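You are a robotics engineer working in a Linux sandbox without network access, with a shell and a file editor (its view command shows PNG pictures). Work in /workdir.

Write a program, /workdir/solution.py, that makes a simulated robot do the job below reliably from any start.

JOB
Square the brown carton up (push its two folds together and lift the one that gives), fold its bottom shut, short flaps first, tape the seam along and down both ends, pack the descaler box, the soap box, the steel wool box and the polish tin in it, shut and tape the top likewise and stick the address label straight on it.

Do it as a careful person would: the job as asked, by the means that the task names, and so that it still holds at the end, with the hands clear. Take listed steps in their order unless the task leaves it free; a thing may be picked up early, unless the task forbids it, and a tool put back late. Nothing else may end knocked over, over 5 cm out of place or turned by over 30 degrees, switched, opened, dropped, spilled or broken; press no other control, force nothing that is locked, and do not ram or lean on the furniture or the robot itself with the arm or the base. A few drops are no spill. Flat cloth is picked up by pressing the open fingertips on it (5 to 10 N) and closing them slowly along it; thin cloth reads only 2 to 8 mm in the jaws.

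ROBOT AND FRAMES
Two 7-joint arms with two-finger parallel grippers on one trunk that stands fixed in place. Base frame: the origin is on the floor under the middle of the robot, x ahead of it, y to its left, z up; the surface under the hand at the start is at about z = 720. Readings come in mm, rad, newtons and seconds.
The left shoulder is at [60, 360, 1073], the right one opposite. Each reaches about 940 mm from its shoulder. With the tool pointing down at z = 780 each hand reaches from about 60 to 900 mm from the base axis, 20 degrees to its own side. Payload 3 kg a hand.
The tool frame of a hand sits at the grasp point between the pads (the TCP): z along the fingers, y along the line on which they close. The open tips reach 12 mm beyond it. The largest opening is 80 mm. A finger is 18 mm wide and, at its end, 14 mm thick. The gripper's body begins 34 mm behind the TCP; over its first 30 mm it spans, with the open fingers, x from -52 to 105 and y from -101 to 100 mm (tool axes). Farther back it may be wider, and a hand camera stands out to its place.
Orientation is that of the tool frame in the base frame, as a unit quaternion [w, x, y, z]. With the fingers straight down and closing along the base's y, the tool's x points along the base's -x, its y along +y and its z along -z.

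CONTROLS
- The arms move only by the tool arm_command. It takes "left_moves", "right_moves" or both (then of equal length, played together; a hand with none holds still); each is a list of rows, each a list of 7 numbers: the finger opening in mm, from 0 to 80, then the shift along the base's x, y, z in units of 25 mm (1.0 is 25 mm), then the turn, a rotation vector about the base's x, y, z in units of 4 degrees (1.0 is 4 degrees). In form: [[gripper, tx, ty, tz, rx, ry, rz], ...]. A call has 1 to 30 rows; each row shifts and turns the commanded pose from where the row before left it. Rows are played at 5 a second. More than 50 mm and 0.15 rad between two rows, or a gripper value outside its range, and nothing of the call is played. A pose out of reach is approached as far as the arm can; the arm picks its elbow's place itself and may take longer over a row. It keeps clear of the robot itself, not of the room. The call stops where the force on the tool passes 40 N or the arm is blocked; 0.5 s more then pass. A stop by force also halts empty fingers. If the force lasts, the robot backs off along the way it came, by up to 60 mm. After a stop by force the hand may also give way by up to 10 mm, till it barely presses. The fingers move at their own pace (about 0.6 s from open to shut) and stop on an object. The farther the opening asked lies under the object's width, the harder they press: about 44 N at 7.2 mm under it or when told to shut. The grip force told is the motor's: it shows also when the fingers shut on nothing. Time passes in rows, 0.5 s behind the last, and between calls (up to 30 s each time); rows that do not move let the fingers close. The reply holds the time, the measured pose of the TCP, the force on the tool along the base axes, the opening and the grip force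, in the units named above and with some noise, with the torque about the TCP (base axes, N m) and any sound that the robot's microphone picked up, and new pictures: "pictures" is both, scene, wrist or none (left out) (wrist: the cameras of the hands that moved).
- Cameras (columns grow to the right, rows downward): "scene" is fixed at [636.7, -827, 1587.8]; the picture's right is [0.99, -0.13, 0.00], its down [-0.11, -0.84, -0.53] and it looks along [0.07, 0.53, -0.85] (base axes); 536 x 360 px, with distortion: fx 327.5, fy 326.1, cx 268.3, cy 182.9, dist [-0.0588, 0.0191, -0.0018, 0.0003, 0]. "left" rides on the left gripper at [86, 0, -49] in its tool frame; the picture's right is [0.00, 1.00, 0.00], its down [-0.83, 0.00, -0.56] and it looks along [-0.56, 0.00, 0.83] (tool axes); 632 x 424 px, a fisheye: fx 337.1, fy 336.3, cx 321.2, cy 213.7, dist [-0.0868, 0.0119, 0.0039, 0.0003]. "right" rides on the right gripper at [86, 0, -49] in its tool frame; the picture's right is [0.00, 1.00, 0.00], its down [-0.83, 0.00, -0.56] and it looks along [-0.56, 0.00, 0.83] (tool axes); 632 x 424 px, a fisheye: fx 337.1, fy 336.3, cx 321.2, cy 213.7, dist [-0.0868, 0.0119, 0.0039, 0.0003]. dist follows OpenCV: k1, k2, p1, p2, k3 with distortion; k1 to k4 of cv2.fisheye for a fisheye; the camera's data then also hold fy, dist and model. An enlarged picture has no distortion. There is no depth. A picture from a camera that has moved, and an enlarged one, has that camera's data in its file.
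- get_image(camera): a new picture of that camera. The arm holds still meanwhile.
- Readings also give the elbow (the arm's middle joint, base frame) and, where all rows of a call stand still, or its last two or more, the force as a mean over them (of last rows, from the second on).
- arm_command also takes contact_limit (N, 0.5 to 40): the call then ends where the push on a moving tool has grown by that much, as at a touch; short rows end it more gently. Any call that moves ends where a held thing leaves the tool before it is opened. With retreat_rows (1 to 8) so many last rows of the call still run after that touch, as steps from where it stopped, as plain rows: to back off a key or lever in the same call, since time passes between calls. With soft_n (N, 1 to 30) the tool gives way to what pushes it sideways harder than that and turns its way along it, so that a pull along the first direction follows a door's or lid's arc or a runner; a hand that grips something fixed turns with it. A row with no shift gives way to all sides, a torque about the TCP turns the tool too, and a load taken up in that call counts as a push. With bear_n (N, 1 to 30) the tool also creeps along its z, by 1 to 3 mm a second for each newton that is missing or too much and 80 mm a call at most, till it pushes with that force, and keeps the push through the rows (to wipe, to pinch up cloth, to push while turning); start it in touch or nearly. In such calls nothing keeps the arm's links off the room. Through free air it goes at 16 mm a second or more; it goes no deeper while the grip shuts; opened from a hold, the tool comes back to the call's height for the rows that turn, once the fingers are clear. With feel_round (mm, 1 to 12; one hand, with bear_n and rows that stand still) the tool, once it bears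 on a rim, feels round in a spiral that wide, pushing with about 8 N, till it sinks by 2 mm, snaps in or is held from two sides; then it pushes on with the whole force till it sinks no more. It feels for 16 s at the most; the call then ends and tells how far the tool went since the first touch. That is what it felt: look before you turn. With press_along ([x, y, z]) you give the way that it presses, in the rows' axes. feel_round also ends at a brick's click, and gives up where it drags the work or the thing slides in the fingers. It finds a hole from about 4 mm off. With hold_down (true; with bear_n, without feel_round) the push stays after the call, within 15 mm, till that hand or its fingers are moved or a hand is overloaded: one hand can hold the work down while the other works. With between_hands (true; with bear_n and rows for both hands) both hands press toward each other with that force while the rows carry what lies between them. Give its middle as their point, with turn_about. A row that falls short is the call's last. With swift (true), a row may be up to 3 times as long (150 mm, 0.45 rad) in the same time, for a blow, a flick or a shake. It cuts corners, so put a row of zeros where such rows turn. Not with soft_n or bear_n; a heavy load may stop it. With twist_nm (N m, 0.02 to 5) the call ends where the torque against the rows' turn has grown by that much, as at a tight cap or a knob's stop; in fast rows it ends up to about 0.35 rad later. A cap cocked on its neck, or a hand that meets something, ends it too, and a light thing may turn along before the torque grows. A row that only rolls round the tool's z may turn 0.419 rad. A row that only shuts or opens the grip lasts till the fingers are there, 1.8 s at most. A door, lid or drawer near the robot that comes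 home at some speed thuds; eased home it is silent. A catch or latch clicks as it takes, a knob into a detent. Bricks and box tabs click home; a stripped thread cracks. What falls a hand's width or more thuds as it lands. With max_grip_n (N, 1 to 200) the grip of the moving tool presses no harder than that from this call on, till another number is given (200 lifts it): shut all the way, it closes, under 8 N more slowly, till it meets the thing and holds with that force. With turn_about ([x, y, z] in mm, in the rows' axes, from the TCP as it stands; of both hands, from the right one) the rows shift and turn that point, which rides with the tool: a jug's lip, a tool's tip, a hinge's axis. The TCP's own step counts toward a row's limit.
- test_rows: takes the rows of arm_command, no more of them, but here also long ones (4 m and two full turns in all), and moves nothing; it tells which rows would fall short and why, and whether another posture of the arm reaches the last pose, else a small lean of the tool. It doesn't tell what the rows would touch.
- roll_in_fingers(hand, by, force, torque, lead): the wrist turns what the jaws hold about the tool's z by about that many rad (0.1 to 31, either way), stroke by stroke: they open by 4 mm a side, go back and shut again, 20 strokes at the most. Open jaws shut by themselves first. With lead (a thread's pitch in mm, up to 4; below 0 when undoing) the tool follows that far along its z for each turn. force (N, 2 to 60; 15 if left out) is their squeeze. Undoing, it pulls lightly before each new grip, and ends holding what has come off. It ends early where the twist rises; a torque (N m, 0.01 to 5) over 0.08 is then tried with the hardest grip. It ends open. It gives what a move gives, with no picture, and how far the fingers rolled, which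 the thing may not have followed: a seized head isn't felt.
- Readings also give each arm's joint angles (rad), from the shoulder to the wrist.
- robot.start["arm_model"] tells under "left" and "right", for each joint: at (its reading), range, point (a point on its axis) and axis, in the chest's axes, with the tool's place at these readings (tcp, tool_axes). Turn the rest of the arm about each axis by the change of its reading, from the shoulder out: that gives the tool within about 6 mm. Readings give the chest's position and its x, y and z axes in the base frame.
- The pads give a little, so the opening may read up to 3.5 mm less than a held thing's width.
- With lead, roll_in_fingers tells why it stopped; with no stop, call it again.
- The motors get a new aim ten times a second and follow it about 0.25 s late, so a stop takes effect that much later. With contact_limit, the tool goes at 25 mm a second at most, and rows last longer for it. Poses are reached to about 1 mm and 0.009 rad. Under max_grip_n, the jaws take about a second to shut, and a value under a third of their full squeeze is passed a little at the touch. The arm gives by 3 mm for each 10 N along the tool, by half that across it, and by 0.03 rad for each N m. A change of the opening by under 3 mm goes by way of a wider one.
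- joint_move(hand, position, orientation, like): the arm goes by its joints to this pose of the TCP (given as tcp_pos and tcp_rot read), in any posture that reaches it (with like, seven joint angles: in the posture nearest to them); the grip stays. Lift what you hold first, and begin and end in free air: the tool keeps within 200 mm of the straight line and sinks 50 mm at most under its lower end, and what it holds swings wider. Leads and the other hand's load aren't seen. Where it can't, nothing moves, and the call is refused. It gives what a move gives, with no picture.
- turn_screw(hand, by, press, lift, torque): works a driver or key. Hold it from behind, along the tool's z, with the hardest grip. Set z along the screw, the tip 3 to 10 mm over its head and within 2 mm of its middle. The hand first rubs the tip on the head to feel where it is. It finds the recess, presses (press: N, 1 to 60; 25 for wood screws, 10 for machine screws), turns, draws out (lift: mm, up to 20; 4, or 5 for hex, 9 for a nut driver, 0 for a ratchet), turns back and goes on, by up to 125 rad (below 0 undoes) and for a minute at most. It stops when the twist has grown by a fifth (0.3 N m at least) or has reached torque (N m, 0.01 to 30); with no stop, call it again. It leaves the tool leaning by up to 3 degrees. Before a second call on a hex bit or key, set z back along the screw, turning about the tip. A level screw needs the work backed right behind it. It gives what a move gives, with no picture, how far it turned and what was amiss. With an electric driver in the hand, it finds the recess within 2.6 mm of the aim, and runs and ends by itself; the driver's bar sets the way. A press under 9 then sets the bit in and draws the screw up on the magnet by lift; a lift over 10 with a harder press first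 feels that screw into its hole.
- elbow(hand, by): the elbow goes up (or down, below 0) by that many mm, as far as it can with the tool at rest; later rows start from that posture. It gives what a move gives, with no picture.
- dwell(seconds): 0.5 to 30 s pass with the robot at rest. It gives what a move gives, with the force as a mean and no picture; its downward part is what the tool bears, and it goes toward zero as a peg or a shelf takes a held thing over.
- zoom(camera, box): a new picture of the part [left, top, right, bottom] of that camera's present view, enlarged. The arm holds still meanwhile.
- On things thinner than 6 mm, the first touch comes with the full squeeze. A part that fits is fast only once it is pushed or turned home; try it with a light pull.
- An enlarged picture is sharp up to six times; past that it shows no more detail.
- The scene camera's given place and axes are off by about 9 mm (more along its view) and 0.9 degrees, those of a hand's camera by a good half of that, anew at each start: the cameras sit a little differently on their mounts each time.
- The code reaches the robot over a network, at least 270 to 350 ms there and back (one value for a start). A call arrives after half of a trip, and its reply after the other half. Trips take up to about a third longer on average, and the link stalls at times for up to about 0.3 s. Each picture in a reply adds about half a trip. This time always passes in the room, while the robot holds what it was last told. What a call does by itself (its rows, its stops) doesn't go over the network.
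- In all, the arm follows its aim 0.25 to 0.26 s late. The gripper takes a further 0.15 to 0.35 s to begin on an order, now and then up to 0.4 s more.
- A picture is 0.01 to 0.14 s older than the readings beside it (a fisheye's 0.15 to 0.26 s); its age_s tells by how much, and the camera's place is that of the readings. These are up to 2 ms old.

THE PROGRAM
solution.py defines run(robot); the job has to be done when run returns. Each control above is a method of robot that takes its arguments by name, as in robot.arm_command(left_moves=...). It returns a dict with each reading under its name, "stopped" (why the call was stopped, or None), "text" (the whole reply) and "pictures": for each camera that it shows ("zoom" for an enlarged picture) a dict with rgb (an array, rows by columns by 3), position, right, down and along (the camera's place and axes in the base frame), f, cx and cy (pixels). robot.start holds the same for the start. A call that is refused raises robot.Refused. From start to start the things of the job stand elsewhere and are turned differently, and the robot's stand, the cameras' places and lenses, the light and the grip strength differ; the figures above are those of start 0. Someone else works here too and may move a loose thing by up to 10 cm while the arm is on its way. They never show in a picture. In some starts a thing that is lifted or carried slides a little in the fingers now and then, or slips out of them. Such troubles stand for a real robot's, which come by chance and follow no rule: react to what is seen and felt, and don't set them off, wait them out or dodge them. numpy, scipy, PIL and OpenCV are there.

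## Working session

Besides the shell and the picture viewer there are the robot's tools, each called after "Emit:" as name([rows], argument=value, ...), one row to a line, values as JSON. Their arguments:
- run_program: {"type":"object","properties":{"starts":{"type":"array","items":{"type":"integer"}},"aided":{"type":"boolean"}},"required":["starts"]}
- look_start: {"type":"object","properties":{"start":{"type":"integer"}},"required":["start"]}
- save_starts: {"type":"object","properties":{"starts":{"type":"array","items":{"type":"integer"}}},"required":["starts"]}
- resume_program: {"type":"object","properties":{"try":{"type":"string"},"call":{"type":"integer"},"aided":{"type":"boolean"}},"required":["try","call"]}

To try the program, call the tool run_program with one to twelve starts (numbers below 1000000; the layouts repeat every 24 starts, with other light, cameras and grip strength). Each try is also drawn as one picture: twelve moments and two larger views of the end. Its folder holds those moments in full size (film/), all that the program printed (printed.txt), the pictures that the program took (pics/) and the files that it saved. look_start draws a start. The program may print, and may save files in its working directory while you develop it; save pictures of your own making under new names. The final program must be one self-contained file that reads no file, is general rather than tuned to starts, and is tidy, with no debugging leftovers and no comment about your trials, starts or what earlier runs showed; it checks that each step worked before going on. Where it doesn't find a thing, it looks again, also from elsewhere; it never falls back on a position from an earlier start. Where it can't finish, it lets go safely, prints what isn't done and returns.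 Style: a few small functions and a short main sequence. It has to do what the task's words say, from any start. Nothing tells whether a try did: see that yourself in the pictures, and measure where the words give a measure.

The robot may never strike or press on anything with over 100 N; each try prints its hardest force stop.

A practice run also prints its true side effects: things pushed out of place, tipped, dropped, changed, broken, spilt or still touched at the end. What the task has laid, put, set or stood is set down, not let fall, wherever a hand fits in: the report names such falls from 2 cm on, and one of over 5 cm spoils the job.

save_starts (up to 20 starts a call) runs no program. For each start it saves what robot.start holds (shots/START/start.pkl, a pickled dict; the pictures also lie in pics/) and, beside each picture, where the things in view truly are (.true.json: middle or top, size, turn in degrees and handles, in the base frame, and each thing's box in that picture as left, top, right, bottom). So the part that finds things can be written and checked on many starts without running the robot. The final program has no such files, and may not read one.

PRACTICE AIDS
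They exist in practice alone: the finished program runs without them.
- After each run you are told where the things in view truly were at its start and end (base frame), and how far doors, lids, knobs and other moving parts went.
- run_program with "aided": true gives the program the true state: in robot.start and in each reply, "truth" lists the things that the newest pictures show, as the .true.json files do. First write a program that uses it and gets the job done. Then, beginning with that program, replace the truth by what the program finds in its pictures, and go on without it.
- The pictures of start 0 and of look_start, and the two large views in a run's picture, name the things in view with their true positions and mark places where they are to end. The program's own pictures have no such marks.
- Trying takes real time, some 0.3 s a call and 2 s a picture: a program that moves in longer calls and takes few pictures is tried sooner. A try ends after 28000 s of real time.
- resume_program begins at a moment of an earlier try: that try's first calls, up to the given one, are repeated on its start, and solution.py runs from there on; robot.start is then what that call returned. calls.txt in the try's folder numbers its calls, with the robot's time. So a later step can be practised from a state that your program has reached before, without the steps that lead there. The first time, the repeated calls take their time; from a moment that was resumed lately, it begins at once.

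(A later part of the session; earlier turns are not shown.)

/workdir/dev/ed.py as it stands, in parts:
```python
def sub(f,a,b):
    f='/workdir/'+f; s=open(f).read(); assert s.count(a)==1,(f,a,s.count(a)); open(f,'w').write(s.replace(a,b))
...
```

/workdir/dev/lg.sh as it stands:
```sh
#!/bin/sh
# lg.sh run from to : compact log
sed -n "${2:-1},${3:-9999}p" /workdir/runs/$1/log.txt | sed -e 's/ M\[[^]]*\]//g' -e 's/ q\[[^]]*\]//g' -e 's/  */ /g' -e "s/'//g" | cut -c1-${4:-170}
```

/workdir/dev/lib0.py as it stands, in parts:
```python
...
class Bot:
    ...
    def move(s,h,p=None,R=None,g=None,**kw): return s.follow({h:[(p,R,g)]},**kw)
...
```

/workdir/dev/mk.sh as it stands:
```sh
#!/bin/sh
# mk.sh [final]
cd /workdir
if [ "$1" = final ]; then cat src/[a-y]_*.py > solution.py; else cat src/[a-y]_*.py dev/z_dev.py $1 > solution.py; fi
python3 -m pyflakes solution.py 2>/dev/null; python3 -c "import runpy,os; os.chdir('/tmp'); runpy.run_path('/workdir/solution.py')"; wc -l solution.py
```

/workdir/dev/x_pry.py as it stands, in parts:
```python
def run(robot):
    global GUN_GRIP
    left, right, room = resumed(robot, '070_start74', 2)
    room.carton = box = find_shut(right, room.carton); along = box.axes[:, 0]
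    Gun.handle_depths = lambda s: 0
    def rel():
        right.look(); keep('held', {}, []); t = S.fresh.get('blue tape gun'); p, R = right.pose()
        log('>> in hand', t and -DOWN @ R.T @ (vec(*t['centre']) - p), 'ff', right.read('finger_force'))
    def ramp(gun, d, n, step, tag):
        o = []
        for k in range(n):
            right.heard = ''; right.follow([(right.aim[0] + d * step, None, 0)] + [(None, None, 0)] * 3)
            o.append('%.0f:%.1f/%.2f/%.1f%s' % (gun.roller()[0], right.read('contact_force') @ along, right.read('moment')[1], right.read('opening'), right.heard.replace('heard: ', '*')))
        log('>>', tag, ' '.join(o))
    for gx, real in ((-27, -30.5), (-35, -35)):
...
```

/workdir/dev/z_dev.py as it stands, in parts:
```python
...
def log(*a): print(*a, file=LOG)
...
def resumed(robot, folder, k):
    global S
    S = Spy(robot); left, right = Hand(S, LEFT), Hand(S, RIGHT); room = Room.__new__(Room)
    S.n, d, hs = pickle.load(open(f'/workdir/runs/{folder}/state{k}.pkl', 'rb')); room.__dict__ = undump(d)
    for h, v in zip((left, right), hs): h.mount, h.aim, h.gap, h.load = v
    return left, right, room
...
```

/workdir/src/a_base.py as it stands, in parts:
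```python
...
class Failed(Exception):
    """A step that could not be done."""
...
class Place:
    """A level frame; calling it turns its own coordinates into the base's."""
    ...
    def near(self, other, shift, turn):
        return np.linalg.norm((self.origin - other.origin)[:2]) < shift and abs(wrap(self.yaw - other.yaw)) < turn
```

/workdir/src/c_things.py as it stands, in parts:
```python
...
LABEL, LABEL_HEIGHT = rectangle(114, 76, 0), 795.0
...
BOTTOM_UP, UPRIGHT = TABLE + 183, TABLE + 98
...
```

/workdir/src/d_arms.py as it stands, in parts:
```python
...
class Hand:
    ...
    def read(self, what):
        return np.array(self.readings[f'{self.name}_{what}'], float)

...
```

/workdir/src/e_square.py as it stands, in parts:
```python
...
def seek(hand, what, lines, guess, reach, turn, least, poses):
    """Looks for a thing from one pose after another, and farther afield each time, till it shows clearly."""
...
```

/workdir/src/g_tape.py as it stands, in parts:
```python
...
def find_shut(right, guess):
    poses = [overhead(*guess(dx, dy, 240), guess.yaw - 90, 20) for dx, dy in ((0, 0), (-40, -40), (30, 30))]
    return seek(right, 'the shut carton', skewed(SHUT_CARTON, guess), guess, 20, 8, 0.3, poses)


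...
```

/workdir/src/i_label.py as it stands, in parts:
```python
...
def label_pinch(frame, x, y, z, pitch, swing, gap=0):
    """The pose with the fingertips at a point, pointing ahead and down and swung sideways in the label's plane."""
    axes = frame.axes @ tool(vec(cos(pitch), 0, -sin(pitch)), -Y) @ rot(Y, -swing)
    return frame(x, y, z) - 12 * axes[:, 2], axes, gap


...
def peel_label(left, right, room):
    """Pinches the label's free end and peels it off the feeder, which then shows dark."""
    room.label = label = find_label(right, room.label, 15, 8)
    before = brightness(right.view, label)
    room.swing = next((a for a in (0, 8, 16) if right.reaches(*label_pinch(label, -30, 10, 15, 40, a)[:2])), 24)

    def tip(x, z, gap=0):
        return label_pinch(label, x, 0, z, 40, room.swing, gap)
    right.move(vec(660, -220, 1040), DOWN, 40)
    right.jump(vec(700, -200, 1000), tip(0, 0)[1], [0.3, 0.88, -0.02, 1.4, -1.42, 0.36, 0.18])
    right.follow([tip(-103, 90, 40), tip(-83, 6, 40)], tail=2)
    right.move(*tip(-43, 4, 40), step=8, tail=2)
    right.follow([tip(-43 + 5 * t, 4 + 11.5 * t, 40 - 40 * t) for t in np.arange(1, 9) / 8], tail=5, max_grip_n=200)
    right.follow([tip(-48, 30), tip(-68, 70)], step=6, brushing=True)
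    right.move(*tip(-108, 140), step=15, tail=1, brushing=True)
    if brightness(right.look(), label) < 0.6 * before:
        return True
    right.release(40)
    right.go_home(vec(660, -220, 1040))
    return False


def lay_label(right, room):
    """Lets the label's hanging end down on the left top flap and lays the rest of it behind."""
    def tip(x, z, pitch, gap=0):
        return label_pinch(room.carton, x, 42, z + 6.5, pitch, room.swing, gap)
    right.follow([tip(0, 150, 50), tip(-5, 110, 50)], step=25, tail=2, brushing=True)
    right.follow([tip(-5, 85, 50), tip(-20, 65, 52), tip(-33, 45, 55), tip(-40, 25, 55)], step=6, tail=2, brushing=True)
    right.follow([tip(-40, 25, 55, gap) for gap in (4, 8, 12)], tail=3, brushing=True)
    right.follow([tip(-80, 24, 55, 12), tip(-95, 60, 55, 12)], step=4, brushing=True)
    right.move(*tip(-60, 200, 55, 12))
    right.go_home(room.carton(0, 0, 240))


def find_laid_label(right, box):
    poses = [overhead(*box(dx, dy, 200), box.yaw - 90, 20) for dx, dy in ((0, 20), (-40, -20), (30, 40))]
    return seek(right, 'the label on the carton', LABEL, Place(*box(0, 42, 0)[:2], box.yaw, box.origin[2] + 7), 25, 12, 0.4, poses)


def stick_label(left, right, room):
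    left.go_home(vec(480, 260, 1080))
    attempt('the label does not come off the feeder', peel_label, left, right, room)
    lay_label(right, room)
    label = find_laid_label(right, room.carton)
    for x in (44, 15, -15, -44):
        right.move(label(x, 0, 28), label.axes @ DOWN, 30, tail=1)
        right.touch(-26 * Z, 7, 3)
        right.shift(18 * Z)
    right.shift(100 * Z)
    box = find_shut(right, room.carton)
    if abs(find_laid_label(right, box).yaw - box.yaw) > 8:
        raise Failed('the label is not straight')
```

View /tmp/a.png

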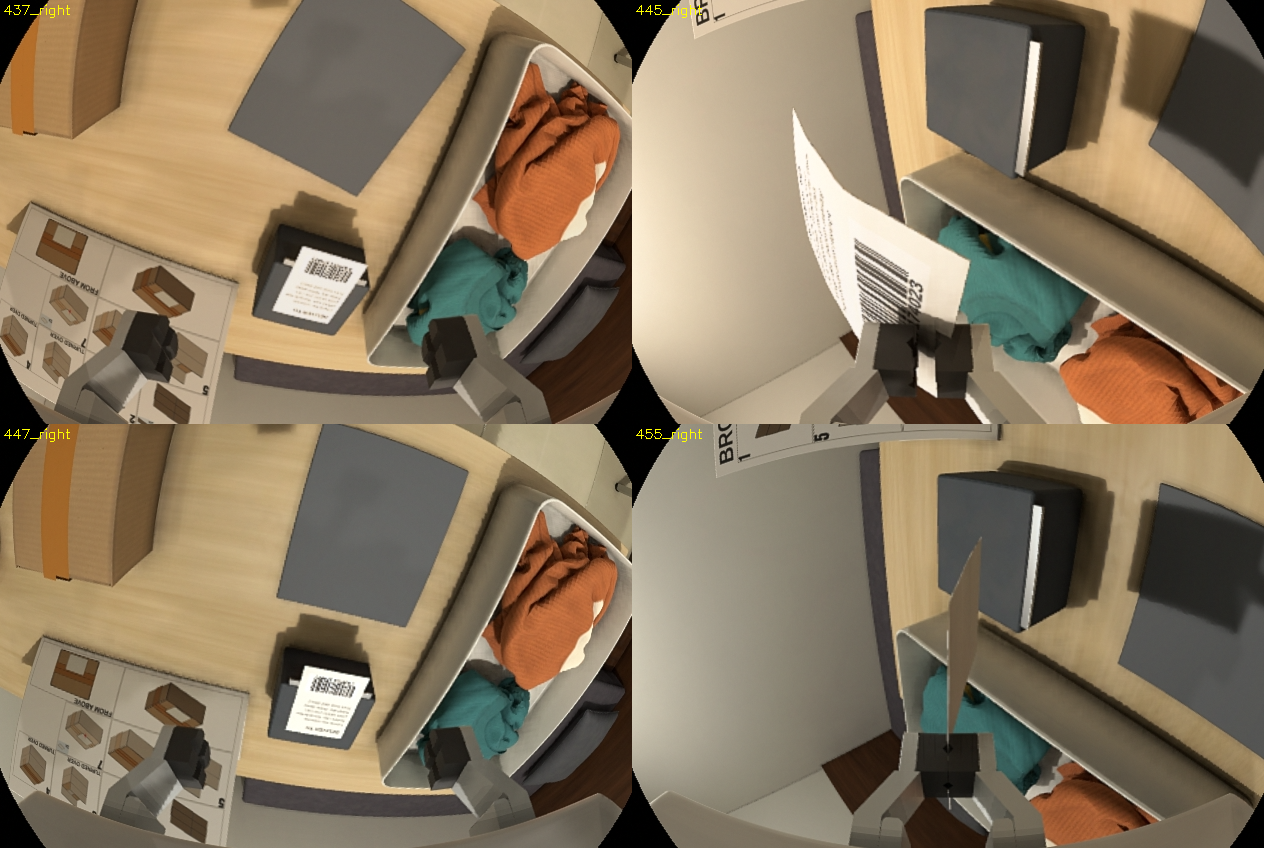

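```bash
cd /workdir; sed -n 1,110p src/e_square.py; cat dev/x_tape.py; grep -h -A1 "find_laid_label" runs/0[67]*/log.txt | grep "label (" | cut -c1-80 | head -40; grep -B6 "BAD FIND" runs/074_start115/log.txt | head -8 | cut -c1-250
```

```text
# ---------------------------------------------------------------- looking round

def overhead(x, y, z=1100, heading=0, tilt=15):
    """A pose from which the camera looks down past the fingers."""
    return vec(x, y, z), rot(Z, heading) @ rot(Y, tilt) @ DOWN


def seek(hand, what, lines, guess, reach, turn, least, poses):
    """Looks for a thing from one pose after another, and farther afield each time, till it shows clearly."""
    for pose in poses:
        view = hand.look(*pose)
        for more in (0, 1):
            found = fit([view], lines, guess, reach + 100 * more, turn + 30 * more)
            if found.score >= least:
                return found
    raise Failed(f'{what} was not found')


def calibrate_cameras(left, right):
    """Takes pictures of the table from several sides to learn how the hands' cameras sit."""
    stops = [(overhead(640, 60), overhead(640, -350)), (overhead(600, 200, 1030, 0, 0), overhead(620, -600)),
             (overhead(700, 130, 1050, -90, 0), overhead(700, -420, 1050, 90, 0)),
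             (overhead(660, 60, 1000, 0, 0), overhead(640, -420, 1000, 0, 0)),
             (overhead(680, 100, 1050, 90, 0), overhead(700, -330, 1050, -90, 0))]
    play({hand: [(np.maximum(hand.aim[0], (-np.inf, -np.inf, 1020)), None, 80)] for hand in (left, right)})
    pictures = []
    for at_left, at_right in stops:
        play({left: [(*at_left, 80)], right: [(*at_right, 80)]}, tail=5, pictures='wrist')
        pictures.append(left.readings['pictures'])
    for hand in (left, right):
        hand.mount = calibrate([taken[hand.name] for taken in pictures])


def find_gun(right, guess, reach, turn):
    poses = [overhead(620 + dx, guess.origin[1] + 60 + dy, 1080) for dx, dy in ((0, 0), (-50, -60), (40, 130))]
    with contextlib.suppress(Failed):
        return seek(right, 'the tape gun', TAPE_GUN, guess, reach, turn, 0.5, poses[:2])
    return seek(right, 'the tape gun', TAPE_GUN, guess, 140, 150, 0.5, poses[::-1])


def find_label(hand, guess, reach, turn):
    poses = [overhead(guess.origin[0] - 200 + dx, guess.origin[1] + 60 * hand.side + dy, 1020, -15 * hand.side, 0)
             for dx, dy in ((0, 0), (-40, -50), (-40, 50))]
    return seek(hand, 'the address label', LABEL, guess, reach, turn, 0.5, poses)


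class Room:
    """Where the carton and the things round it were last seen."""

    def __init__(self, left, right):
        self.gun = find_gun(right, Place(725, -690, 8), 110, 30)
        self.carton, self.rise = find_flat(right, Place(710, -290, 0), 120, 32)
        poses = [overhead(640, 60), overhead(600, 160)]
        self.basket = seek(left, 'the basket', BASKET, Place(800, 280, 0), 110, 6, 0.4, poses)
        self.basket_edge = min(self.basket(x, -144, 0)[1] for x in (-249, 249))
        self.board, self.goods = None, {}
        self.find_goods(left, GOODS)
        middle = np.mean([good.origin for good in self.goods.values()], 0)
        self.board = seek(left, 'the board', BOARD, Place(*middle[:2], 0), 40, 90, 0.4, poses)
        self.board_edge = min(self.board(x, y, 0)[1] for x in (-110, 110) for y in (-85, 85))
        self.label = find_label(left, Place(880, 20, 0, LABEL_HEIGHT), 120, 35)
        park(left)

    def floor(self, point):
        """The height of the board or the table under a point."""
        return BOARD_TOP if not self.board or (np.abs(self.board.local(point)[:2]) < (110, 85)).all() else TABLE

    def workplace(self, height):
        """Where both hands can work on the standing carton; for packing, it leaves the hand room beside the goods."""
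        boxes = [good.origin[1] - 205 for name, good in self.goods.items() if name != TIN and height == UPRIGHT]
        return Place(635, min(-310, self.board_edge - 110, *boxes), 0, height)

    def find_good(self, view, name):
        """Looks for a good by its colour, then fits its shape."""
        spot = spot_good(view, name, Place(0, 0, 0, BOARD_TOP), (520, 850), (self.carton.origin[1] + 95, self.basket_edge - 5))
        if spot is None:
            return None
        good = fit([view], good_lines(GOODS[name][0]), Place(*spot[:2], 0, self.floor(spot)), 45, 90 * (name != TIN))
        return Place(*good.origin[:2], good.yaw * (name != TIN), good.origin[2]) if good.score > 0.4 else None

    def find_goods(self, hand, names):
        missing = set(names)
        for x, y in ((600, 0), (560, -80), (640, -40), (580, -160)):
            view = hand.look(*overhead(x, y, 1040))
            found = {name: self.find_good(view, name) for name in missing}
            self.goods.update({name: good for name, good in found.items() if good})
            missing = {name for name in missing if not found[name]}
            if not missing:
                return
        raise Failed(f'the {min(missing)} was not found')


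def park(left):
    left.travel(vec(480, 260, 1080), DOWN)


# ---------------------------------------------------------------- squaring the carton up

def find_flat(right, guess, reach, turn, rises=(2,)):
    """The carton that is not yet square, and the angle at which its short walls rise."""
    for dx, dy in ((0, 0), (40, -70), (-40, 70)):
        view = right.look(*overhead(620 + dx, guess.origin[1] - 85 + dy))
        for more in (0, 1):
            found = {rise: fit([view], flat_carton(rise), guess, reach + 100 * more, turn + 30 * more) for rise in rises}
            rise = max(found, key=lambda angle: found[angle].score)
            if found[rise].score > 0.38:
                return found[rise], rise
    raise Failed('the flat carton was not found')
def run(robot):
    left, right, room = resumed(robot, '070_start74', 2)
    try:
        room.carton = find_shut(right, room.carton)
        if lay_tape(left, right, room):
            lift_off(left); park(left); b = room.carton; right.rise(1100)
            for at, h in (((-215, 0, 130), -90), ((0, 0, 250), -90), ((180, -20, 110), -130)): right.look(*overhead(*b(*at), h, 0)); keep('inspect', {}, [])
    except Exception: log(traceback.format_exc())
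   label (616.7,-275.4/-1.4 s0.84) ([617.0, -276.0, 825.0], -92.0, 0, [825.0, 82
   label (616.7,-275.6/-1.8 s0.84) ([617.0, -276.0, 825.0], -92.0, 0, [825.0, 82
   label (625.8,-270.0/-1.9 s0.87) ([625.0, -271.0, 825.0], -92.0, 0, [825.0, 82
   label (625.9,-270.4/-1.9 s0.87) ([625.0, -271.0, 825.0], -92.0, 0, [825.0, 82
   label (632.4,-280.6/-4.0 s0.59) ([633.0, -276.0, 825.0], -94.0, 0, [825.0, 82
   label (632.6,-280.2/-4.0 s0.60) ([633.0, -275.0, 825.0], -94.0, 0, [825.0, 82
   label (626.4,-272.2/-0.2 s0.85) ([626.0, -273.0, 825.0], -90.0, 0, [824.0, 82
   label (626.0,-272.2/-0.2 s0.86) ([626.0, -272.0, 825.0], -90.0, 0, [825.0, 82
   label (621.4,-275.5/-4.2 s0.84) ([622.0, -275.0, 825.0], -94.0, 0, [824.0, 82
   label (621.2,-275.9/-4.1 s0.85) ([622.0, -275.0, 825.0], -94.0, 0, [825.0, 82
   label (629.7,-276.7/0.5 s0.83) ([630.0, -277.0, 825.0], -89.0, 0, [824.0, 826
   label (629.5,-276.7/0.6 s0.84) ([630.0, -277.0, 825.0], -89.0, 0, [825.0, 825
   label (627.3,-268.7/-3.8 s0.86) ([627.0, -269.0, 825.0], -94.0, 0, [824.0, 82
   label (627.3,-268.5/-3.8 s0.86) ([627.0, -269.0, 825.0], -94.0, 0, [825.0, 82
   label (633.6,-268.1/-3.0 s0.84) ([634.0, -268.0, 825.0], -93.0, 0, [825.0, 82
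   label (633.4,-268.2/-2.8 s0.83) ([634.0, -268.0, 825.0], -93.0, 0, [825.0, 82
   label (631.0,-271.0/-1.8 s0.85) ([631.0, -271.0, 825.0], -92.0, 0, [824.0, 82
   label (630.4,-271.4/-2.1 s0.85) ([631.0, -271.0, 825.0], -92.0, 0, [825.0, 82
   label (619.2,-271.9/-4.0 s0.85) ([620.0, -272.0, 825.0], -94.0, 0, [824.0, 82
   label (619.1,-272.3/-3.8 s0.85) ([620.0, -272.0, 825.0], -94.0, 0, [825.0, 82
   label (631.0,-273.0/-0.0 s0.83) ([631.0, -274.0, 825.0], -90.0, 1, [824.0, 82
   label (631.0,-273.2/0.2 s0.83) ([631.0, -274.0, 825.0], -90.0, 0, [825.0, 825
   label (625.0,-274.6/-1.4 s0.85) ([626.0, -273.0, 825.0], -91.0, 0, [824.0, 82
   label (625.0,-274.4/-1.4 s0.85) ([626.0, -273.0, 825.0], -91.0, 0, [825.0, 82
   label (636.3,-275.4/-3.0 s0.84) ([636.0, -276.0, 826.0], -93.0, 2, [825.0, 82
   label (636.1,-275.4/-3.0 s0.83) ([636.0, -276.0, 825.0], -93.0, 0, [825.0, 82
   label (712.5,-372.8/-8.9 s0.50) ([623.0, -285.0, 1004.0], 79.0, 24, [981.0, 1
   label (696.3,-407.0/-2.4 s0.50) ([617.0, -287.0, 1003.0], 88.0, 26, [979.0, 1
   label (637.5,-271.4/-2.9 s0.86) ([637.0, -271.0, 825.0], -93.0, 0, [824.0, 82
   label (637.4,-271.4/-3.1 s0.86) ([637.0, -271.0, 825.0], -93.0, 0, [825.0, 82
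   label (638.2,-272.7/-3.3 s0.82) ([638.0, -273.0, 825.0], -93.0, 0, [825.0, 82
   label (638.3,-272.7/-3.3 s0.82) ([638.0, -273.0, 825.0], -93.0, 0, [825.0, 82
   label (625.1,-294.2/1.2 s0.86) ([625.0, -294.0, 825.0], -89.0, 0, [825.0, 825
   label (625.1,-294.2/1.0 s0.86) ([625.0, -294.0, 825.0], -89.0, 0, [825.0, 825
286 675s pack/pick:1269  r[740,51,839] F[0,0,-1] M[0.0,0.0,0.0] g44.6  
   in hand True [-6.2 -0.2 20.5] 5 want [-5.  -0.5 17. ]
288 678s pack/carry_in:1345  r[739,51,988] F[0,0,-2] M[0.0,0.0,0.0] g44.6  
289 681s lower_in/find_open:782  r[632,-314,1072] F[0,1,-2] M[-0.0,-0.0,0.0] g44.6  
   box ('(646.6,-310.6/-1.8 s0.49)', [9.0, 1.5]) ([631.0, -226.0, 772.0], -2.0, 90) {'leftT': 12, 'backwall': 92, 'backB': 90, 'frontB': 90}
       ERR(15.3,2.0/0.2)
   BAD FIND
--
```

```bash
cd /workdir; cat src/b_vision.py; python3 - <<'E'
import cv2
a=cv2.imread('/workdir/runs/074_start115/pics/445_right.png')[230:424,200:380]
b=cv2.imread('/workdir/runs/074_start116/pics/455_right.png')[230:424,230:410]
import numpy as np
cv2.imwrite('/tmp/a.png',cv2.resize(np.hstack([a,b]),None,fx=3,fy=3,interpolation=cv2.INTER_CUBIC))
E
```

```text
# ---------------------------------------------------------------- pictures

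class View:
    """A picture of a hand's camera; mount is how far that camera sits off its given place."""

    def __init__(self, picture, mount):
        self.picture, self.rgb = picture, picture['rgb']
        given = np.column_stack([picture['right'], picture['down'], picture['along']])
        self.origin = picture['position'] + given @ mount[:3]
        self.axes = given @ Rotation.from_rotvec(np.radians(mount[3:])).as_matrix()
        self.centre, self.focal = vec(picture['cx'], picture['cy']), vec(picture['f'], picture['fy'])
        self.edges = {}

    def _stretch(self, angle):
        k, a2 = self.picture['dist'], angle * angle
        return 1 + a2 * (k[0] + a2 * (k[1] + a2 * (k[2] + a2 * k[3])))

    def project(self, points):
        p = (points - self.origin) @ self.axes
        radius = np.hypot(p[..., 0], p[..., 1]) + 1e-9
        angle = np.arctan2(radius, p[..., 2])
        return self.centre + self.focal * p[..., :2] * (angle * self._stretch(angle) / radius)[..., None]

    def rays(self, pixels):
        p = (pixels - self.centre) / self.focal
        angle = radius = np.hypot(p[..., 0], p[..., 1]) + 1e-9
        for _ in range(10):
            angle = radius / self._stretch(angle)
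        return np.concatenate([p * (np.sin(angle) / radius)[..., None], np.cos(angle)[..., None]], -1) @ self.axes.T

    def sees(self, pixels):
        """Which pixels lie in the lens's circle and clear of the open fingers."""
        u, v = np.moveaxis(pixels - self.centre, -1, 0)
        inside = (pixels > 3).all(-1) & (pixels < vec(*self.rgb.shape[1::-1]) - 4).all(-1) & (u * u + v * v < 315 ** 2)
        return inside & ((v < 85) | (np.abs(u) < 110))

    def colours(self, points):
        """The colours at points in space; NaN where the picture does not show them."""
        pixels = self.project(points)
        found = sample(self.rgb.astype(np.float32), pixels)
        found[~self.sees(pixels)] = np.nan
        return found


def sample(image, pixels):
    """Bilinear lookup."""
    u = np.clip(pixels[..., 0], 0, image.shape[1] - 1.001)
    v = np.clip(pixels[..., 1], 0, image.shape[0] - 1.001)
    i, j = v.astype(int), u.astype(int)
    a, b = (v - i)[..., None], (u - j)[..., None]
    return (image[i, j] * (1 - b) + image[i, j + 1] * b) * (1 - a) + (image[i + 1, j] * (1 - b) + image[i + 1, j + 1] * b) * a


def pad_corners(pictures):
    """The pixels of the open pads' inner upper corners; the pads are what is dark in every picture."""
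    light = np.sort([picture['rgb'][250:].max(-1) for picture in pictures], 0)[-2:].mean(0)
    middle, corners = light.shape[1] // 2, []
    for side in (-1, 1):
        half = light[:, middle::side][:, :200]
        smooth = cv2.blur(half, (25, 25))
        _, parts = cv2.connectedComponents((half < 0.6 * smooth.min() + 0.4 * np.median(half)).astype(np.uint8))
        rows, columns = np.nonzero(parts == parts.flat[smooth.argmin()])
        corners.append((middle + side * np.sort(columns)[:60].mean(), 250 + np.sort(rows)[:60].mean()))
    return np.array(corners)


def shared_spots(pictures):
    """For each two pictures, their numbers and the pixels at which both show the same spots."""
    sift, matcher, spots = cv2.SIFT_create(contrastThreshold=0.02), cv2.BFMatcher(), []
    for picture in pictures:
        keys, marks = sift.detectAndCompute(cv2.cvtColor(picture['rgb'], cv2.COLOR_RGB2GRAY), None)
        pixels = np.array([key.pt for key in keys]) - 0.25
        seen = View(picture, np.zeros(6)).sees(pixels)
        spots.append((pixels[seen], marks[seen]))
    for i, j in itertools.combinations(range(len(pictures)), 2):
        good = [a for a, b in matcher.knnMatch(spots[i][1], spots[j][1], k=2) if a.distance < 0.75 * b.distance]
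        yield i, j, spots[i][0][[m.queryIdx for m in good]], spots[j][0][[m.trainIdx for m in good]]


def calibrate(pictures):
    """Finds the camera's mount: the one with which the pads show where they are and the rays to each spot meet."""
    pairs, corners, given = list(shared_spots(pictures)), pad_corners(pictures), View(pictures[0], np.zeros(6))
    pads = given.origin + vec((-42.9, 36.3, 110), (42.9, 36.3, 110)) @ given.axes.T

    def misses(mount, slack):
        views = [View(picture, mount) for picture in pictures]
        parts = [mount / vec(2, 2, 3, 0.2, 0.2, 0.2), 3 * (views[0].project(pads) - corners).ravel()]
        for i, j, first, second in pairs:
            base, a, b = unit(views[j].origin - views[i].origin), views[i].rays(first), views[j].rays(second)
            across_a, across_b = np.cross(base, a), np.cross(base, b)
            miss = np.sum(across_a * b, -1) / np.sqrt(np.sum(across_a ** 2 + across_b ** 2, -1)) * given.focal[0]
            parts.append(slack * np.arctan(miss / slack))
        return np.concatenate(parts)

    mount = np.zeros(6)
    for slack in (4, 1):
        mount = least_squares(misses, mount, args=(slack,), x_scale=vec(10, 10, 10, 1, 1, 1)).x
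    return mount


def edge_maps(view, spread):
    """For each of eight directions, how clearly an edge runs that way within spread pixels (0 to 1)."""
    if spread not in view.edges:
        if spread:
            disc = cv2.getStructuringElement(cv2.MORPH_ELLIPSE, (2 * spread + 1,) * 2)
            maps = [cv2.dilate(m, disc) for m in edge_maps(view, 0)]
        else:
            light = cv2.GaussianBlur(np.log(view.rgb.astype(np.float32) + 20), (0, 0), 0.7)
            du, dv = cv2.Sobel(light, -1, 1, 0, scale=1 / 8), cv2.Sobel(light, -1, 0, 1, scale=1 / 8)
            across = [np.linalg.norm(dv * cos(a) - du * sin(a), axis=-1) for a in np.arange(8) * 22.5]
            clear = [np.maximum(across[k] - across[k - 4], 0) for k in range(8)]
            seen = view.sees(np.dstack(np.meshgrid(np.arange(light.shape[1]), np.arange(light.shape[0]))))
            maps = [np.where(seen, c / (c + 0.06), 0.1).astype(np.float32) for c in clear]
        view.edges[spread] = np.stack(maps)
    return view.edges[spread]


def outline(*corners):
    """The lines round a polygon."""
    return list(zip(corners, corners[1:] + corners[:1]))


def rectangle(length, width, z, x=0, y=0):
    return outline(*[(x + a * length / 2, y + b * width / 2, z) for a, b in ((1, 1), (-1, 1), (-1, -1), (1, -1))])


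def circle(radius, z, x=0, y=0):
    return outline(*[(x + radius * cos(a), y + radius * sin(a), z) for a in range(0, 360, 15)])


def match(views, lines, poses, spread=0, count=300):
    """How well the lines of a model lie on edges in the views, for each of the poses (x, y, yaw, z)."""
    lines = np.array(lines, float)
    lengths = np.linalg.norm(lines[:, 1] - lines[:, 0], axis=1)
    along = np.interp((np.arange(count) + 0.5) / count * lengths.sum(), np.r_[0, lengths.cumsum()], np.arange(len(lines) + 1))
    start, end = np.moveaxis(lines[along.astype(int)], 1, 0)
    points = start + (end - start) * (along % 1)[:, None]
    total = np.zeros(len(poses))
    for yaw in np.unique(poses[:, 2]):
        chosen = poses[:, 2] == yaw
        placed = points @ rot(Z, yaw).T + poses[chosen][:, None, [0, 1, 3]]
        middle = placed.mean(0)
        for view in views:
            way = view.project(middle + unit(end - start) @ rot(Z, yaw).T) - view.project(middle)
            kind = np.round(np.arctan2(way[:, 1], way[:, 0]) * 8 / np.pi).astype(int) % 8
            maps = edge_maps(view, spread)
            pixels = np.clip(view.project(placed), 0, vec(*maps.shape[:0:-1]) - 1)
            pixels[..., 1] += kind * maps.shape[1]
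            total[chosen] += sample(maps.reshape(-1, maps.shape[2], 1), pixels).mean((1, 2))
    return total / len(views)


def grid(middle, reach, turn, step, turn_step):
    shifts = np.arange(-(reach // step), reach // step + 1) * step
    turns = np.arange(-(turn // turn_step), turn // turn_step + 1) * turn_step
    return middle + np.array(list(itertools.product(shifts, shifts, turns, [0])))


def fit(views, lines, guess, reach, turn):
    """The place of a model within reach and turn of a guess; its score tells how well it lies on edges."""
    turn_step = np.degrees(6 / np.linalg.norm(np.array(lines, float)[..., :2], axis=-1).max())
    poses = grid(vec(*guess.origin[:2], guess.yaw, guess.origin[2]), reach, turn, 5, turn_step)
    scores, found = match(views, lines, poses, 3, 90), []
    for _ in range(5):
        pose = poses[scores.argmax()]
        scores[(np.abs(poses - pose) < vec(8, 8, 1.5 * turn_step, 1)).all(1)] = 0
        for step, spread in ((2, 1), (1, 0), (0.4, 0)):
            nearby = grid(pose, 2 * step, 2 * step * turn_step / 5, step, step * turn_step / 5)
            fine = match(views, lines, nearby, spread)
            pose = nearby[fine.argmax()]
        found.append(Place(*pose, score=fine.max()))
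    return max(found, key=lambda place: place.score)


def hsv(colours):
    """Hues (degrees), saturations and values."""
    shown = np.nan_to_num(colours).astype(np.float32).reshape(-1, 1, 3) / 255
    return np.moveaxis(cv2.cvtColor(shown, cv2.COLOR_RGB2HSV).reshape(colours.shape), -1, 0)


def tinted(colours, hue, saturation, value=0.12):
    """Which colours have a hue in a range, and at least some saturation and value."""
    h, s, v = hsv(colours)
    return ((h - hue[0]) % 360 <= hue[1] - hue[0]) & (s >= saturation) & (v > value)


def patch(place, xs, ys, z, step=2):
    """Points over a level rectangle of a frame."""
    x, y = np.meshgrid(np.arange(xs[0], xs[1] + 1, step), np.arange(ys[0], ys[1] + 1, step))
    return np.dstack([x, y, np.full(x.shape, z)]) @ place.axes.T + place.origin
```

View /tmp/a.png

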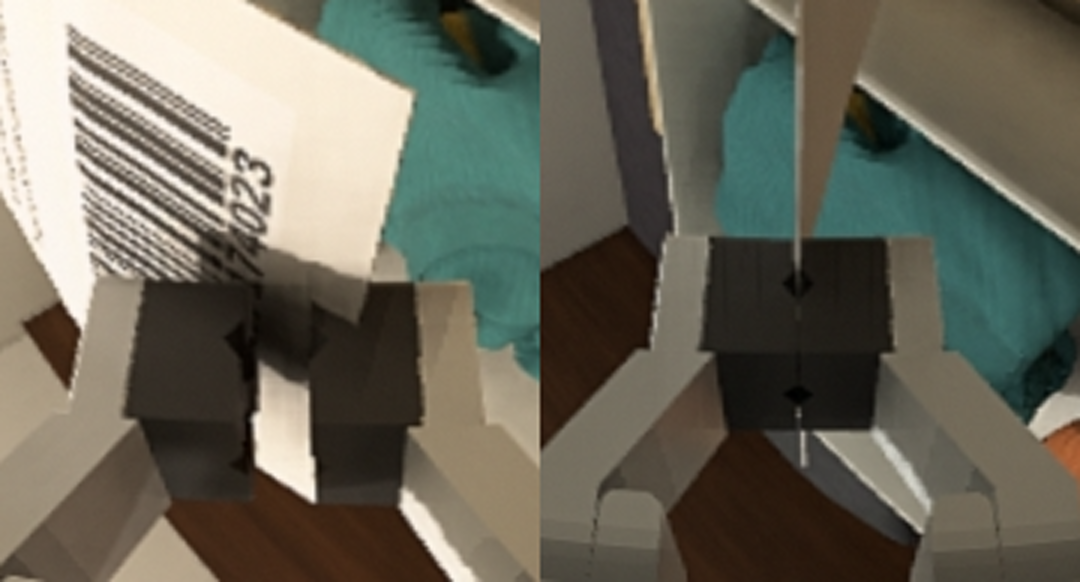

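```bash
cd /workdir; cat dev/ed.py; python3 - <<'E'
exec(open('dev/ed.py').read())
f='i_label'
import inspect
sub(f,'''    """Lets the label's hanging end down on the left top flap and lays the rest of it behind."""
    def tip(x, z, pitch, gap=0):
        return label_pinch(room.carton, x, 42, z + 6.5, pitch, room.swing, gap)''','''    """Lets the label's hanging end down on the left top flap and lays the rest of it behind.

    A label that keeps the jaws apart is cocked upward in them, so the fingers then point more steeply."""
    cocked = np.interp(right.read('opening'), (1.5, 5.5), (0, 33))

    def tip(x, z, pitch, gap=0):
        return label_pinch(room.carton, x, 42, z + 6.5, pitch + cocked, room.swing, gap)''')
sub(f,'''    return seek(right, 'the label on the carton', LABEL, Place(*box(0, 42, 0)[:2], box.yaw, box.origin[2] + 7), 25, 12, 0.4, poses)
''','''    place = Place(*box(0, 42, 0)[:2], box.yaw, box.origin[2] + 7)
    label = seek(right, 'the label on the carton', LABEL, place, 25, 12, 0.52, poses)
    if not label.near(place, 30, 8):
        raise Failed('the label does not lie straight on the flap')
    return label
''')
sub(f,'''    label = find_laid_label(right, room.carton)
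''','''    label = find_laid_label(right, room)
''')
sub(f,'''def find_laid_label(right, box):
''','''def find_laid_label(right, room):
    room.carton = box = find_shut(right, room.carton)
''')
sub(f,'''    box = find_shut(right, room.carton)
    if abs(find_laid_label(right, box).yaw - box.yaw) > 8:
        raise Failed('the label is not straight')
''','''    find_laid_label(right, room)
''')
E
cat > dev/x_label.py <<'E'
def run(robot):
    left, right, room = resumed(robot, '074_start115', 7)
    try: stick_label(left, right, room)
    except Exception: log(traceback.format_exc())
E
sh dev/mk.sh dev/x_label.py; sed -n 1,40p src/f_flaps.py; grep -n "def lower_in" -A32 src/h_pack.py
```

```text
def sub(f,a,b):
    f='/workdir/'+f; s=open(f).read(); assert s.count(a)==1,(f,a,s.count(a)); open(f,'w').write(s.replace(a,b))
def between(f,a,b,new):
    f='/workdir/'+f; s=open(f).read(); i=s.index(a); j=s.index(b,i) if b else len(s); open(f,'w').write(s[:i]+new+s[j:])
1599 solution.py


# ---------------------------------------------------------------- the flaps

def flap_angle(view, box, flap, expected):
    """The angle of a short flap. A standing flap shows faintly, so that and the expected angle are favoured."""
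    tried, pose = np.arange(-15, 115, 1.5), np.array([[*box.origin[:2], box.yaw, box.origin[2]]])
    scores = np.array([match([view], skewed(flap_lines(flap, a), box), pose, count=80)[0] for a in tried])
    return tried[np.argmax(scores + 0.08 * (tried < 17) + 0.06 * (np.abs(tried - expected) < 17))]


def find_open(right, guess, angles, side=1):
    """The standing carton and the angles of its flaps, given roughly how they stand; the camera is on one side of it."""
    for dx, dy in ((0, 0), (-40, -40), (30, 30)):
        view = right.look(*overhead(*guess(dx, dy, 255), guess.yaw - 90 * side, 8 if right.load else 20))
        for more in (0, 1):
            box = fit([view], skewed(open_carton(angles), guess), guess, 25 + 100 * more, 8 + 25 * more)
            found = {**angles, **{flap: flap_angle(view, box, flap, angles[flap]) for flap in (FAR, NEAR)}}
            box = fit([view], skewed(open_carton(found), box), box, 5, 2)
            if box.score > 0.3:
                return box, found
    raise Failed('the carton was not found')


def draw_in(right, room, box, angles):
    """Draws the open carton by its right flap to where both hands can work on it."""
    goal = room.workplace(box.origin[2])
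    for _ in range(3):
        if box.near(goal, 20, 6) and box.origin[1] > min(-335, goal.origin[1] - 8):
            return box, angles
        right.move(box(0, -86.5, 125), box.axes @ DOWN, 36)
        if not right.touch(-50 * Z) and right.grip(1.5, 5):
            right.move(goal(0, -86.5, 75), DOWN, step=8, tail=2)
        right.release(36)
        right.shift(80 * Z)
        box, angles = find_open(right, goal, angles)
    raise Failed('the carton does not come to its place')


def arc(radius, angle):
138:def lower_in(right, room, name, hold):
139-    """Lowers the held good into the carton and lets it go, unless it meets something on the way."""
140-    (x, y, floor), axes = PACKING[name][3:]
141-    room.carton = box = find_open(right, room.carton, UNFOLDED, -np.sign(y))[0]
142-    way = [(min(x, 8), 0.6 * y, hold.height + 104), (min(x, 8), 0.6 * y, hold.height + 70), (min(x, 8), y, 55),
143-           (min(x, 8), y, 15), (x, y, -10)]
144-    right.move(*inside(box, *way[0], axes, 0), tail=2)
145-    right.follow([inside(box, *at, axes, 0) for at in way[1:] + [(x, y, floor + hold.height - 8)]], step=6, contact_limit=4)
146-    tips = box.local(right.aim[0])[2] - 12
147-    if tips < floor + hold.height + 14:
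148-        right.release(right.read('opening') + 9)
149-    right.follow([inside(box, *at, axes, None) for at in way[::-1] if at[2] > tips] + [inside(box, 0, 0, 230, axes, None)],
150-                 step=20, brushing=True)
151-    return not right.load
152-
153-
154-def push_to_far_end(left, right, room):
155-    """The hand is too wide to reach the carton's end, so the fingers push the steel wool box there as they open."""
156-    def tip(x, z, lean, gap):
157-        return inside(room.carton, x, 26.5, z, rot(Y, lean) @ CAMERA_RIGHT, gap)
158-    spot = look_in(right, room, STEEL_WOOL)
159-    if spot is None or spot[0] > 76:
160-        return spot is not None
161-    x = np.clip(spot[0] - 49, -32, 4)
162-    lean = np.interp(x, (-32, -8), (17, 0))
163-    right.move(*tip(4, 160, 0, 0), max_grip_n=200)
164-    right.follow([tip(4, 10, 0, 0), tip(x, -36, lean, 0)], step=20, tail=3)
165-    if not right.move(*tip(x, -66, lean, 0), step=5, contact_limit=3):
166-        right.follow([tip(12, -66, 0, 0)] + [tip(12, -66, 0, gap) for gap in range(8, 73, 8)], step=4, tail=3, brushing=True)
167-    right.follow([tip(4, -36, 0, 40), tip(4, 130, 0, 40), tip(0, 230, 0, 40)], step=20, brushing=True)
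168-    return False
169-
170-Traceback (most recent call last):
  File "<stdin>", line 4, in <module>
  File "<string>", line 2, in sub
FileNotFoundError: [Errno 2] No such file or directory: '/workdir/i_label'
```

Emit:
resume_program(try="074_start115", call=397, aided=true)

```text
start 115: the program ran to its end; ended at 1012 s after 39 calls; force stops 0; side effects: none; picture: runs/075_start115/film.png
truly, at the start (base frame, mm): brown carton middle [678.0, -288.0, 722.0], turned -97.0 degrees; descaler box middle [745.0, 51.0, 751.0], turned -16.0 degrees; brown carton inside top [634.0, -283.0, 808.0], turned -97.0 degrees; soap box middle [639.0, 81.0, 742.0], turned -16.0 degrees; steel wool box middle [720.0, -37.0, 747.0], turned -16.0 degrees; polish tin middle [614.0, -8.0, 741.0], turned -106.0 degrees; address label middle [902.0, 50.0, 795.0], turned -97.0 degrees; brown carton back bottom flap middle [565.0, -446.0, 732.0], turned to 0.0 degrees (shut 90.0, open 0.0); brown carton front bottom flap middle [585.0, -277.0, 722.0], turned to 0.0 degrees (shut 90.0, open 0.0); brown carton back wall middle [658.0, -457.0, 732.0], turned to 178.0 degrees (shut 90.0, open 0.0); brown carton left bottom flap middle [593.0, -243.0, 729.0], turned to 0.0 degrees (shut 90.0, open 0.0); grey board middle [679.0, 23.0, 723.0], turned -106.0 degrees; brown carton left wall middle [682.0, -254.0, 729.0], turned to 2.0 degrees (shut 90.0, open 0.0); brown carton back top flap middle [751.0, -468.0, 732.0], turned to 0.0 degrees (shut 90.0, open 0.0); brown carton front top flap middle [771.0, -300.0, 722.0], turned to 0.0 degrees (shut 90.0, open 0.0); orange t-shirt middle [678.0, 315.0, 751.0]
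truly, at the end (base frame, mm): brown carton middle [632.0, -231.0, 772.0], turned -2.0 degrees; descaler box middle [651.0, -283.0, 780.0], turned 87.0 degrees; brown carton inside top [629.0, -318.0, 728.0], turned -2.0 degrees; soap box middle [639.0, -281.0, 739.0], turned 87.0 degrees; steel wool box middle [721.0, -287.0, 748.0], turned 91.0 degrees; polish tin middle [628.0, -356.0, 739.0], turned 161.0 degrees; address label middle [629.0, -273.0, 825.0], turned -93.0 degrees; brown carton front top flap middle [631.0, -274.0, 823.0], turned to 90.2 degrees (shut 90.0, open 0.0); brown carton back top flap middle [634.0, -361.0, 823.0], turned to 90.0 degrees (shut 90.0, open 0.0); brown carton right top flap middle [711.0, -322.0, 819.0], turned to 89.9 degrees (shut 90.0, open 0.0); brown carton left top flap middle [554.0, -313.0, 817.0], turned to 93.5 degrees (shut 90.0, open 0.0); brown carton back wall middle [632.0, -405.0, 772.0], turned to 92.2 degrees (shut 90.0, open 0.0); brown carton left wall middle [511.0, -313.0, 772.0], turned to 87.8 degrees (shut 90.0, open 0.0); brown carton right wall middle [754.0, -322.0, 772.0], turned to 87.8 degrees (shut 90.0, open 0.0); brown carton front bottom flap middle [631.0, -274.0, 722.0], turned to 90.0 degrees (shut 90.0, open 0.0); brown carton back bottom flap middle [634.0, -361.0, 722.0], turned to 90.0 degrees (shut 90.0, open 0.0)
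truly, parts that move: brown carton back bottom flap turns from 90 (shut) to 0 (open) degrees: 0 at the start, -3 to 90.4 on the way, 90 at the end; brown carton front bottom flap turns from 90 (shut) to 0 (open) degrees: 0 at the start, 0 to 90.4 on the way, 90 at the end; brown carton back wall turns from 90 (shut) to 0 (open) degrees: 178 at the start, 47.3 to 178 on the way, 92.2 at the end; brown carton left bottom flap turns from 90 (shut) to 0 (open) degrees: 0 at the start, 0 to 154.1 on the way, 89.7 at the end; brown carton left wall turns from 90 (shut) to 0 (open) degrees: 2 at the start, 2 to 132.7 on the way, 87.8 at the end; brown carton back top flap turns from 90 (shut) to 0 (open) degrees: 0 at the start, -7.8 to 90.3 on the way, 90 at the end; brown carton front top flap turns from 90 (shut) to 0 (open) degrees: 0 at the start, -0.4 to 90.4 on the way, 90.2 at the end; brown carton left top flap turns from 90 (shut) to 0 (open) degrees: 0 at the start, 0 to 155.9 on the way, 93.5 at the end
```

```bash
cd /workdir; python3 - <<'E'
exec(open('dev/ed.py').read())
f='src/i_label.py'
sub(f,'''    """Lets the label's hanging end down on the left top flap and lays the rest of it behind."""
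    def tip(x, z, pitch, gap=0):
        return label_pinch(room.carton, x, 42, z + 6.5, pitch, room.swing, gap)''','''    """Lets the label's hanging end down on the left top flap and lays the rest of it behind.

    A label that keeps the jaws apart is cocked upward in them, so the fingers then point more steeply."""
    cocked = np.interp(right.read('opening'), (1.5, 5.5), (0, 33))

    def tip(x, z, pitch, gap=0):
        return label_pinch(room.carton, x, 42, z + 6.5, pitch + cocked, room.swing, gap)''')
sub(f,'''    return seek(right, 'the label on the carton', LABEL, Place(*box(0, 42, 0)[:2], box.yaw, box.origin[2] + 7), 25, 12, 0.4, poses)
''','''    place = Place(*box(0, 42, 0)[:2], box.yaw, box.origin[2] + 7)
    label = seek(right, 'the label on the carton', LABEL, place, 25, 12, 0.52, poses)
    if not label.near(place, 30, 8):
        raise Failed('the label does not lie straight on the flap')
    return label
''')
sub(f,'''    label = find_laid_label(right, room.carton)
''','''    label = find_laid_label(right, room)
''')
sub(f,'''def find_laid_label(right, box):
''','''def find_laid_label(right, room):
    room.carton = box = find_shut(right, room.carton)
''')
sub(f,'''    box = find_shut(right, room.carton)
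    if abs(find_laid_label(right, box).yaw - box.yaw) > 8:
        raise Failed('the label is not straight')
''','''    find_laid_label(right, room)
''')
sub(f,"right.move(*tip(-43, 4, 40), step=8, tail=2)","right.move(*tip(-38, 4, 40), step=8, tail=2)")
sub(f,"tip(-43 + 5 * t, 4","tip(-38, 4")
sub(f,'''"""Pinches the label's free end and peels it off the feeder, which then shows dark."""''','''"""Pinches the label's free end, past the pads' groove, and peels it off the feeder, which then shows dark."""''')
E
cat > dev/x_label.py <<'E'
_fl = find_label
def find_label(*a):
    p = _fl(*a); q = p(OFF, 0, 0); return Place(q[0], q[1], p.yaw, p.origin[2])
def run(robot):
    left, right, room = resumed(robot, '074_start115', 7)
    try: room.carton = Place(632, -318, -2, UPRIGHT); stick_label(left, right, room)
    except Exception: log(traceback.format_exc())
OFF = 3
E
sh dev/mk.sh dev/x_label.py; sh dev/lg.sh 075_start115 1 20
```

```text
1610 solution.py
398 930s stick_label:1429 J l[480,260,1080] F[0,1,0] g0.2 
399 934s peel_label/find_label:566 r[702,-9,1019] F[0,0,0] g79.9 
 label (902.0,50.0/-6.6 s0.84) ([902.0, 50.0, 795.0], -97.0, 0, [794.0, 796.0])
 ERR(0.0,0.0/0.4)
 brightness 238.88614581264375
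401 936s stick_label/peel_label:1397 r[661,-220,1040] F[1,0,0] g39.8 
402 940s stick_label/peel_label:1398 J r[701,-200,1000] F[0,0,0] g39.8 
403 943s stick_label/peel_label:1399 r[811,60,810] F[0,0,0] g39.8 
404 945s stick_label/peel_label:1400 r[850,55,804] F[0,0,-1] g39.8 
405 949s stick_label/peel_label:1401 r[854,52,818] F[0,-2,0] g0.5 
406 952s stick_label/peel_label:1402 r[824,56,873] F[0,0,0] g0.5 
407 954s stick_label/peel_label:1403 r[785,62,943] F[0,1,0] g0.5 
 brightness 95.5814519032904
409 959s stick_label/lay_label:1415 r[622,-279,942] F[0,0,-1] g0.5 
410 964s stick_label/lay_label:1416 r[590,-275,861] F[2,0,0] g0.5 
411 966s stick_label/lay_label:1417 r[589,-276,860] F[0,-1,-1] g11.7 
412 971s stick_label/lay_label:1418 r[534,-274,894] F[0,0,1] g11.7 
413 974s stick_label/lay_label:1419 r[568,-274,1035] F[0,1,0] g11.7 
414 978s stick_label/lay_label:1420 J r[634,-318,1058] F[0,0,0] g11.7 
415 981s stick_label/find_laid_label:1425 r[634,-299,1019] F[1,0,-1] g80.0 
```

Emit:
resume_program(try="074_start115", call=397, aided=true)

```text
start 115: the program ran to its end; ended at 1015 s after 42 calls; force stops 0; side effects: none; picture: runs/076_start115/film.png
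truly, at the start (base frame, mm): brown carton middle [678.0, -288.0, 722.0], turned -97.0 degrees; descaler box middle [745.0, 51.0, 751.0], turned -16.0 degrees; brown carton inside top [634.0, -283.0, 808.0], turned -97.0 degrees; soap box middle [639.0, 81.0, 742.0], turned -16.0 degrees; steel wool box middle [720.0, -37.0, 747.0], turned -16.0 degrees; polish tin middle [614.0, -8.0, 741.0], turned -106.0 degrees; address label middle [902.0, 50.0, 795.0], turned -97.0 degrees; brown carton back bottom flap middle [565.0, -446.0, 732.0], turned to 0.0 degrees (shut 90.0, open 0.0); brown carton front bottom flap middle [585.0, -277.0, 722.0], turned to 0.0 degrees (shut 90.0, open 0.0); brown carton back wall middle [658.0, -457.0, 732.0], turned to 178.0 degrees (shut 90.0, open 0.0); brown carton left bottom flap middle [593.0, -243.0, 729.0], turned to 0.0 degrees (shut 90.0, open 0.0); grey board middle [679.0, 23.0, 723.0], turned -106.0 degrees; brown carton left wall middle [682.0, -254.0, 729.0], turned to 2.0 degrees (shut 90.0, open 0.0); brown carton back top flap middle [751.0, -468.0, 732.0], turned to 0.0 degrees (shut 90.0, open 0.0); brown carton front top flap middle [771.0, -300.0, 722.0], turned to 0.0 degrees (shut 90.0, open 0.0); orange t-shirt middle [678.0, 315.0, 751.0]
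truly, at the end (base frame, mm): brown carton middle [633.0, -231.0, 772.0], turned -2.0 degrees; address label middle [626.0, -274.0, 825.0], turned -92.0 degrees; brown carton front top flap middle [631.0, -274.0, 823.0], turned to 90.2 degrees (shut 90.0, open 0.0); brown carton back top flap middle [634.0, -361.0, 823.0], turned to 90.0 degrees (shut 90.0, open 0.0); brown carton right top flap middle [711.0, -322.0, 819.0], turned to 89.9 degrees (shut 90.0, open 0.0); brown carton left top flap middle [554.0, -313.0, 817.0], turned to 93.5 degrees (shut 90.0, open 0.0); brown carton back wall middle [632.0, -404.0, 772.0], turned to 92.2 degrees (shut 90.0, open 0.0); brown carton left wall middle [511.0, -313.0, 772.0], turned to 87.8 degrees (shut 90.0, open 0.0); brown carton right wall middle [754.0, -322.0, 772.0], turned to 87.8 degrees (shut 90.0, open 0.0); orange t-shirt middle [678.0, 315.0, 751.0]; grey board middle [679.0, 23.0, 723.0], turned -106.0 degrees
truly, parts that move: brown carton back bottom flap turns from 90 (shut) to 0 (open) degrees: 0 at the start, 0 to 0 on the way, 0 at the end; brown carton front bottom flap turns from 90 (shut) to 0 (open) degrees: 0 at the start, 0 to 0 on the way, 0 at the end; brown carton back wall turns from 90 (shut) to 0 (open) degrees: 178 at the start, 92.2 to 178 on the way, 92.2 at the end; brown carton left bottom flap turns from 90 (shut) to 0 (open) degrees: 0 at the start, 0 to 0 on the way, 0 at the end; brown carton left wall turns from 90 (shut) to 0 (open) degrees: 2 at the start, 2 to 87.8 on the way, 87.8 at the end; brown carton back top flap turns from 90 (shut) to 0 (open) degrees: 0 at the start, 0 to 90 on the way, 90 at the end; brown carton front top flap turns from 90 (shut) to 0 (open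) degrees: 0 at the start, 0 to 90.3 on the way, 90.2 at the end; brown carton right top flap turns from 90 (shut) to 0 (open) degrees: 90 at the start, 89.9 to 90 on the way, 89.9 at the end
```

```bash
cd /workdir; sh dev/lg.sh 076_start115 8 26; sed -i 's/^OFF = 3/OFF = -4/' dev/x_label.py;  sh dev/mk.sh dev/x_label.py
```

```text
403 943s stick_label/peel_label:1399 r[813,59,811] F[0,0,0] g39.8 
404 945s stick_label/peel_label:1400 r[857,54,804] F[0,0,-1] g39.8 
405 949s stick_label/peel_label:1401 r[858,52,818] F[1,-1,0] g0.5 
406 952s stick_label/peel_label:1402 r[828,57,872] F[0,0,0] g0.5 
407 954s stick_label/peel_label:1403 r[789,62,943] F[-1,0,0] g0.5 
 brightness 97.50556418583811
409 959s stick_label/lay_label:1419 r[620,-277,943] F[0,0,-1] g0.5 
410 964s stick_label/lay_label:1420 r[588,-276,860] F[3,1,-1] g0.5 
411 966s stick_label/lay_label:1421 r[588,-276,860] F[0,1,1] g11.7 
412 971s stick_label/lay_label:1422 r[533,-275,894] F[0,0,0] g11.7 
413 974s stick_label/lay_label:1423 r[566,-274,1035] F[0,0,0] g11.7 
414 978s stick_label/lay_label:1424 J r[632,-318,1057] F[0,1,0] g11.7 
415 982s find_laid_label/find_shut:1072 r[632,-318,1059] F[0,0,-1] g80.2 
 shut (632.4,-318.0/-2.0 s0.62) ([633.0, -231.0, 772.0], -2.0, 90) {backT: 90, frontT: 90, rightT: 90, leftT: 94, backwall: 92}
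 ERR(-0.9,-0.4/0.0)
418 984s stick_label/find_laid_label:1431 r[633,-298,1018] F[0,-1,0] g80.2 
 label (626.3,-274.0/-2.0 s0.85) ([626.0, -274.0, 826.0], -92.0, 2, [824.0, 827.0])
 ERR(0.3,-0.0/0.0)
421 989s stick_label:1443 r[670,-275,852] F[0,0,0] g29.9 
1610 solution.py
```

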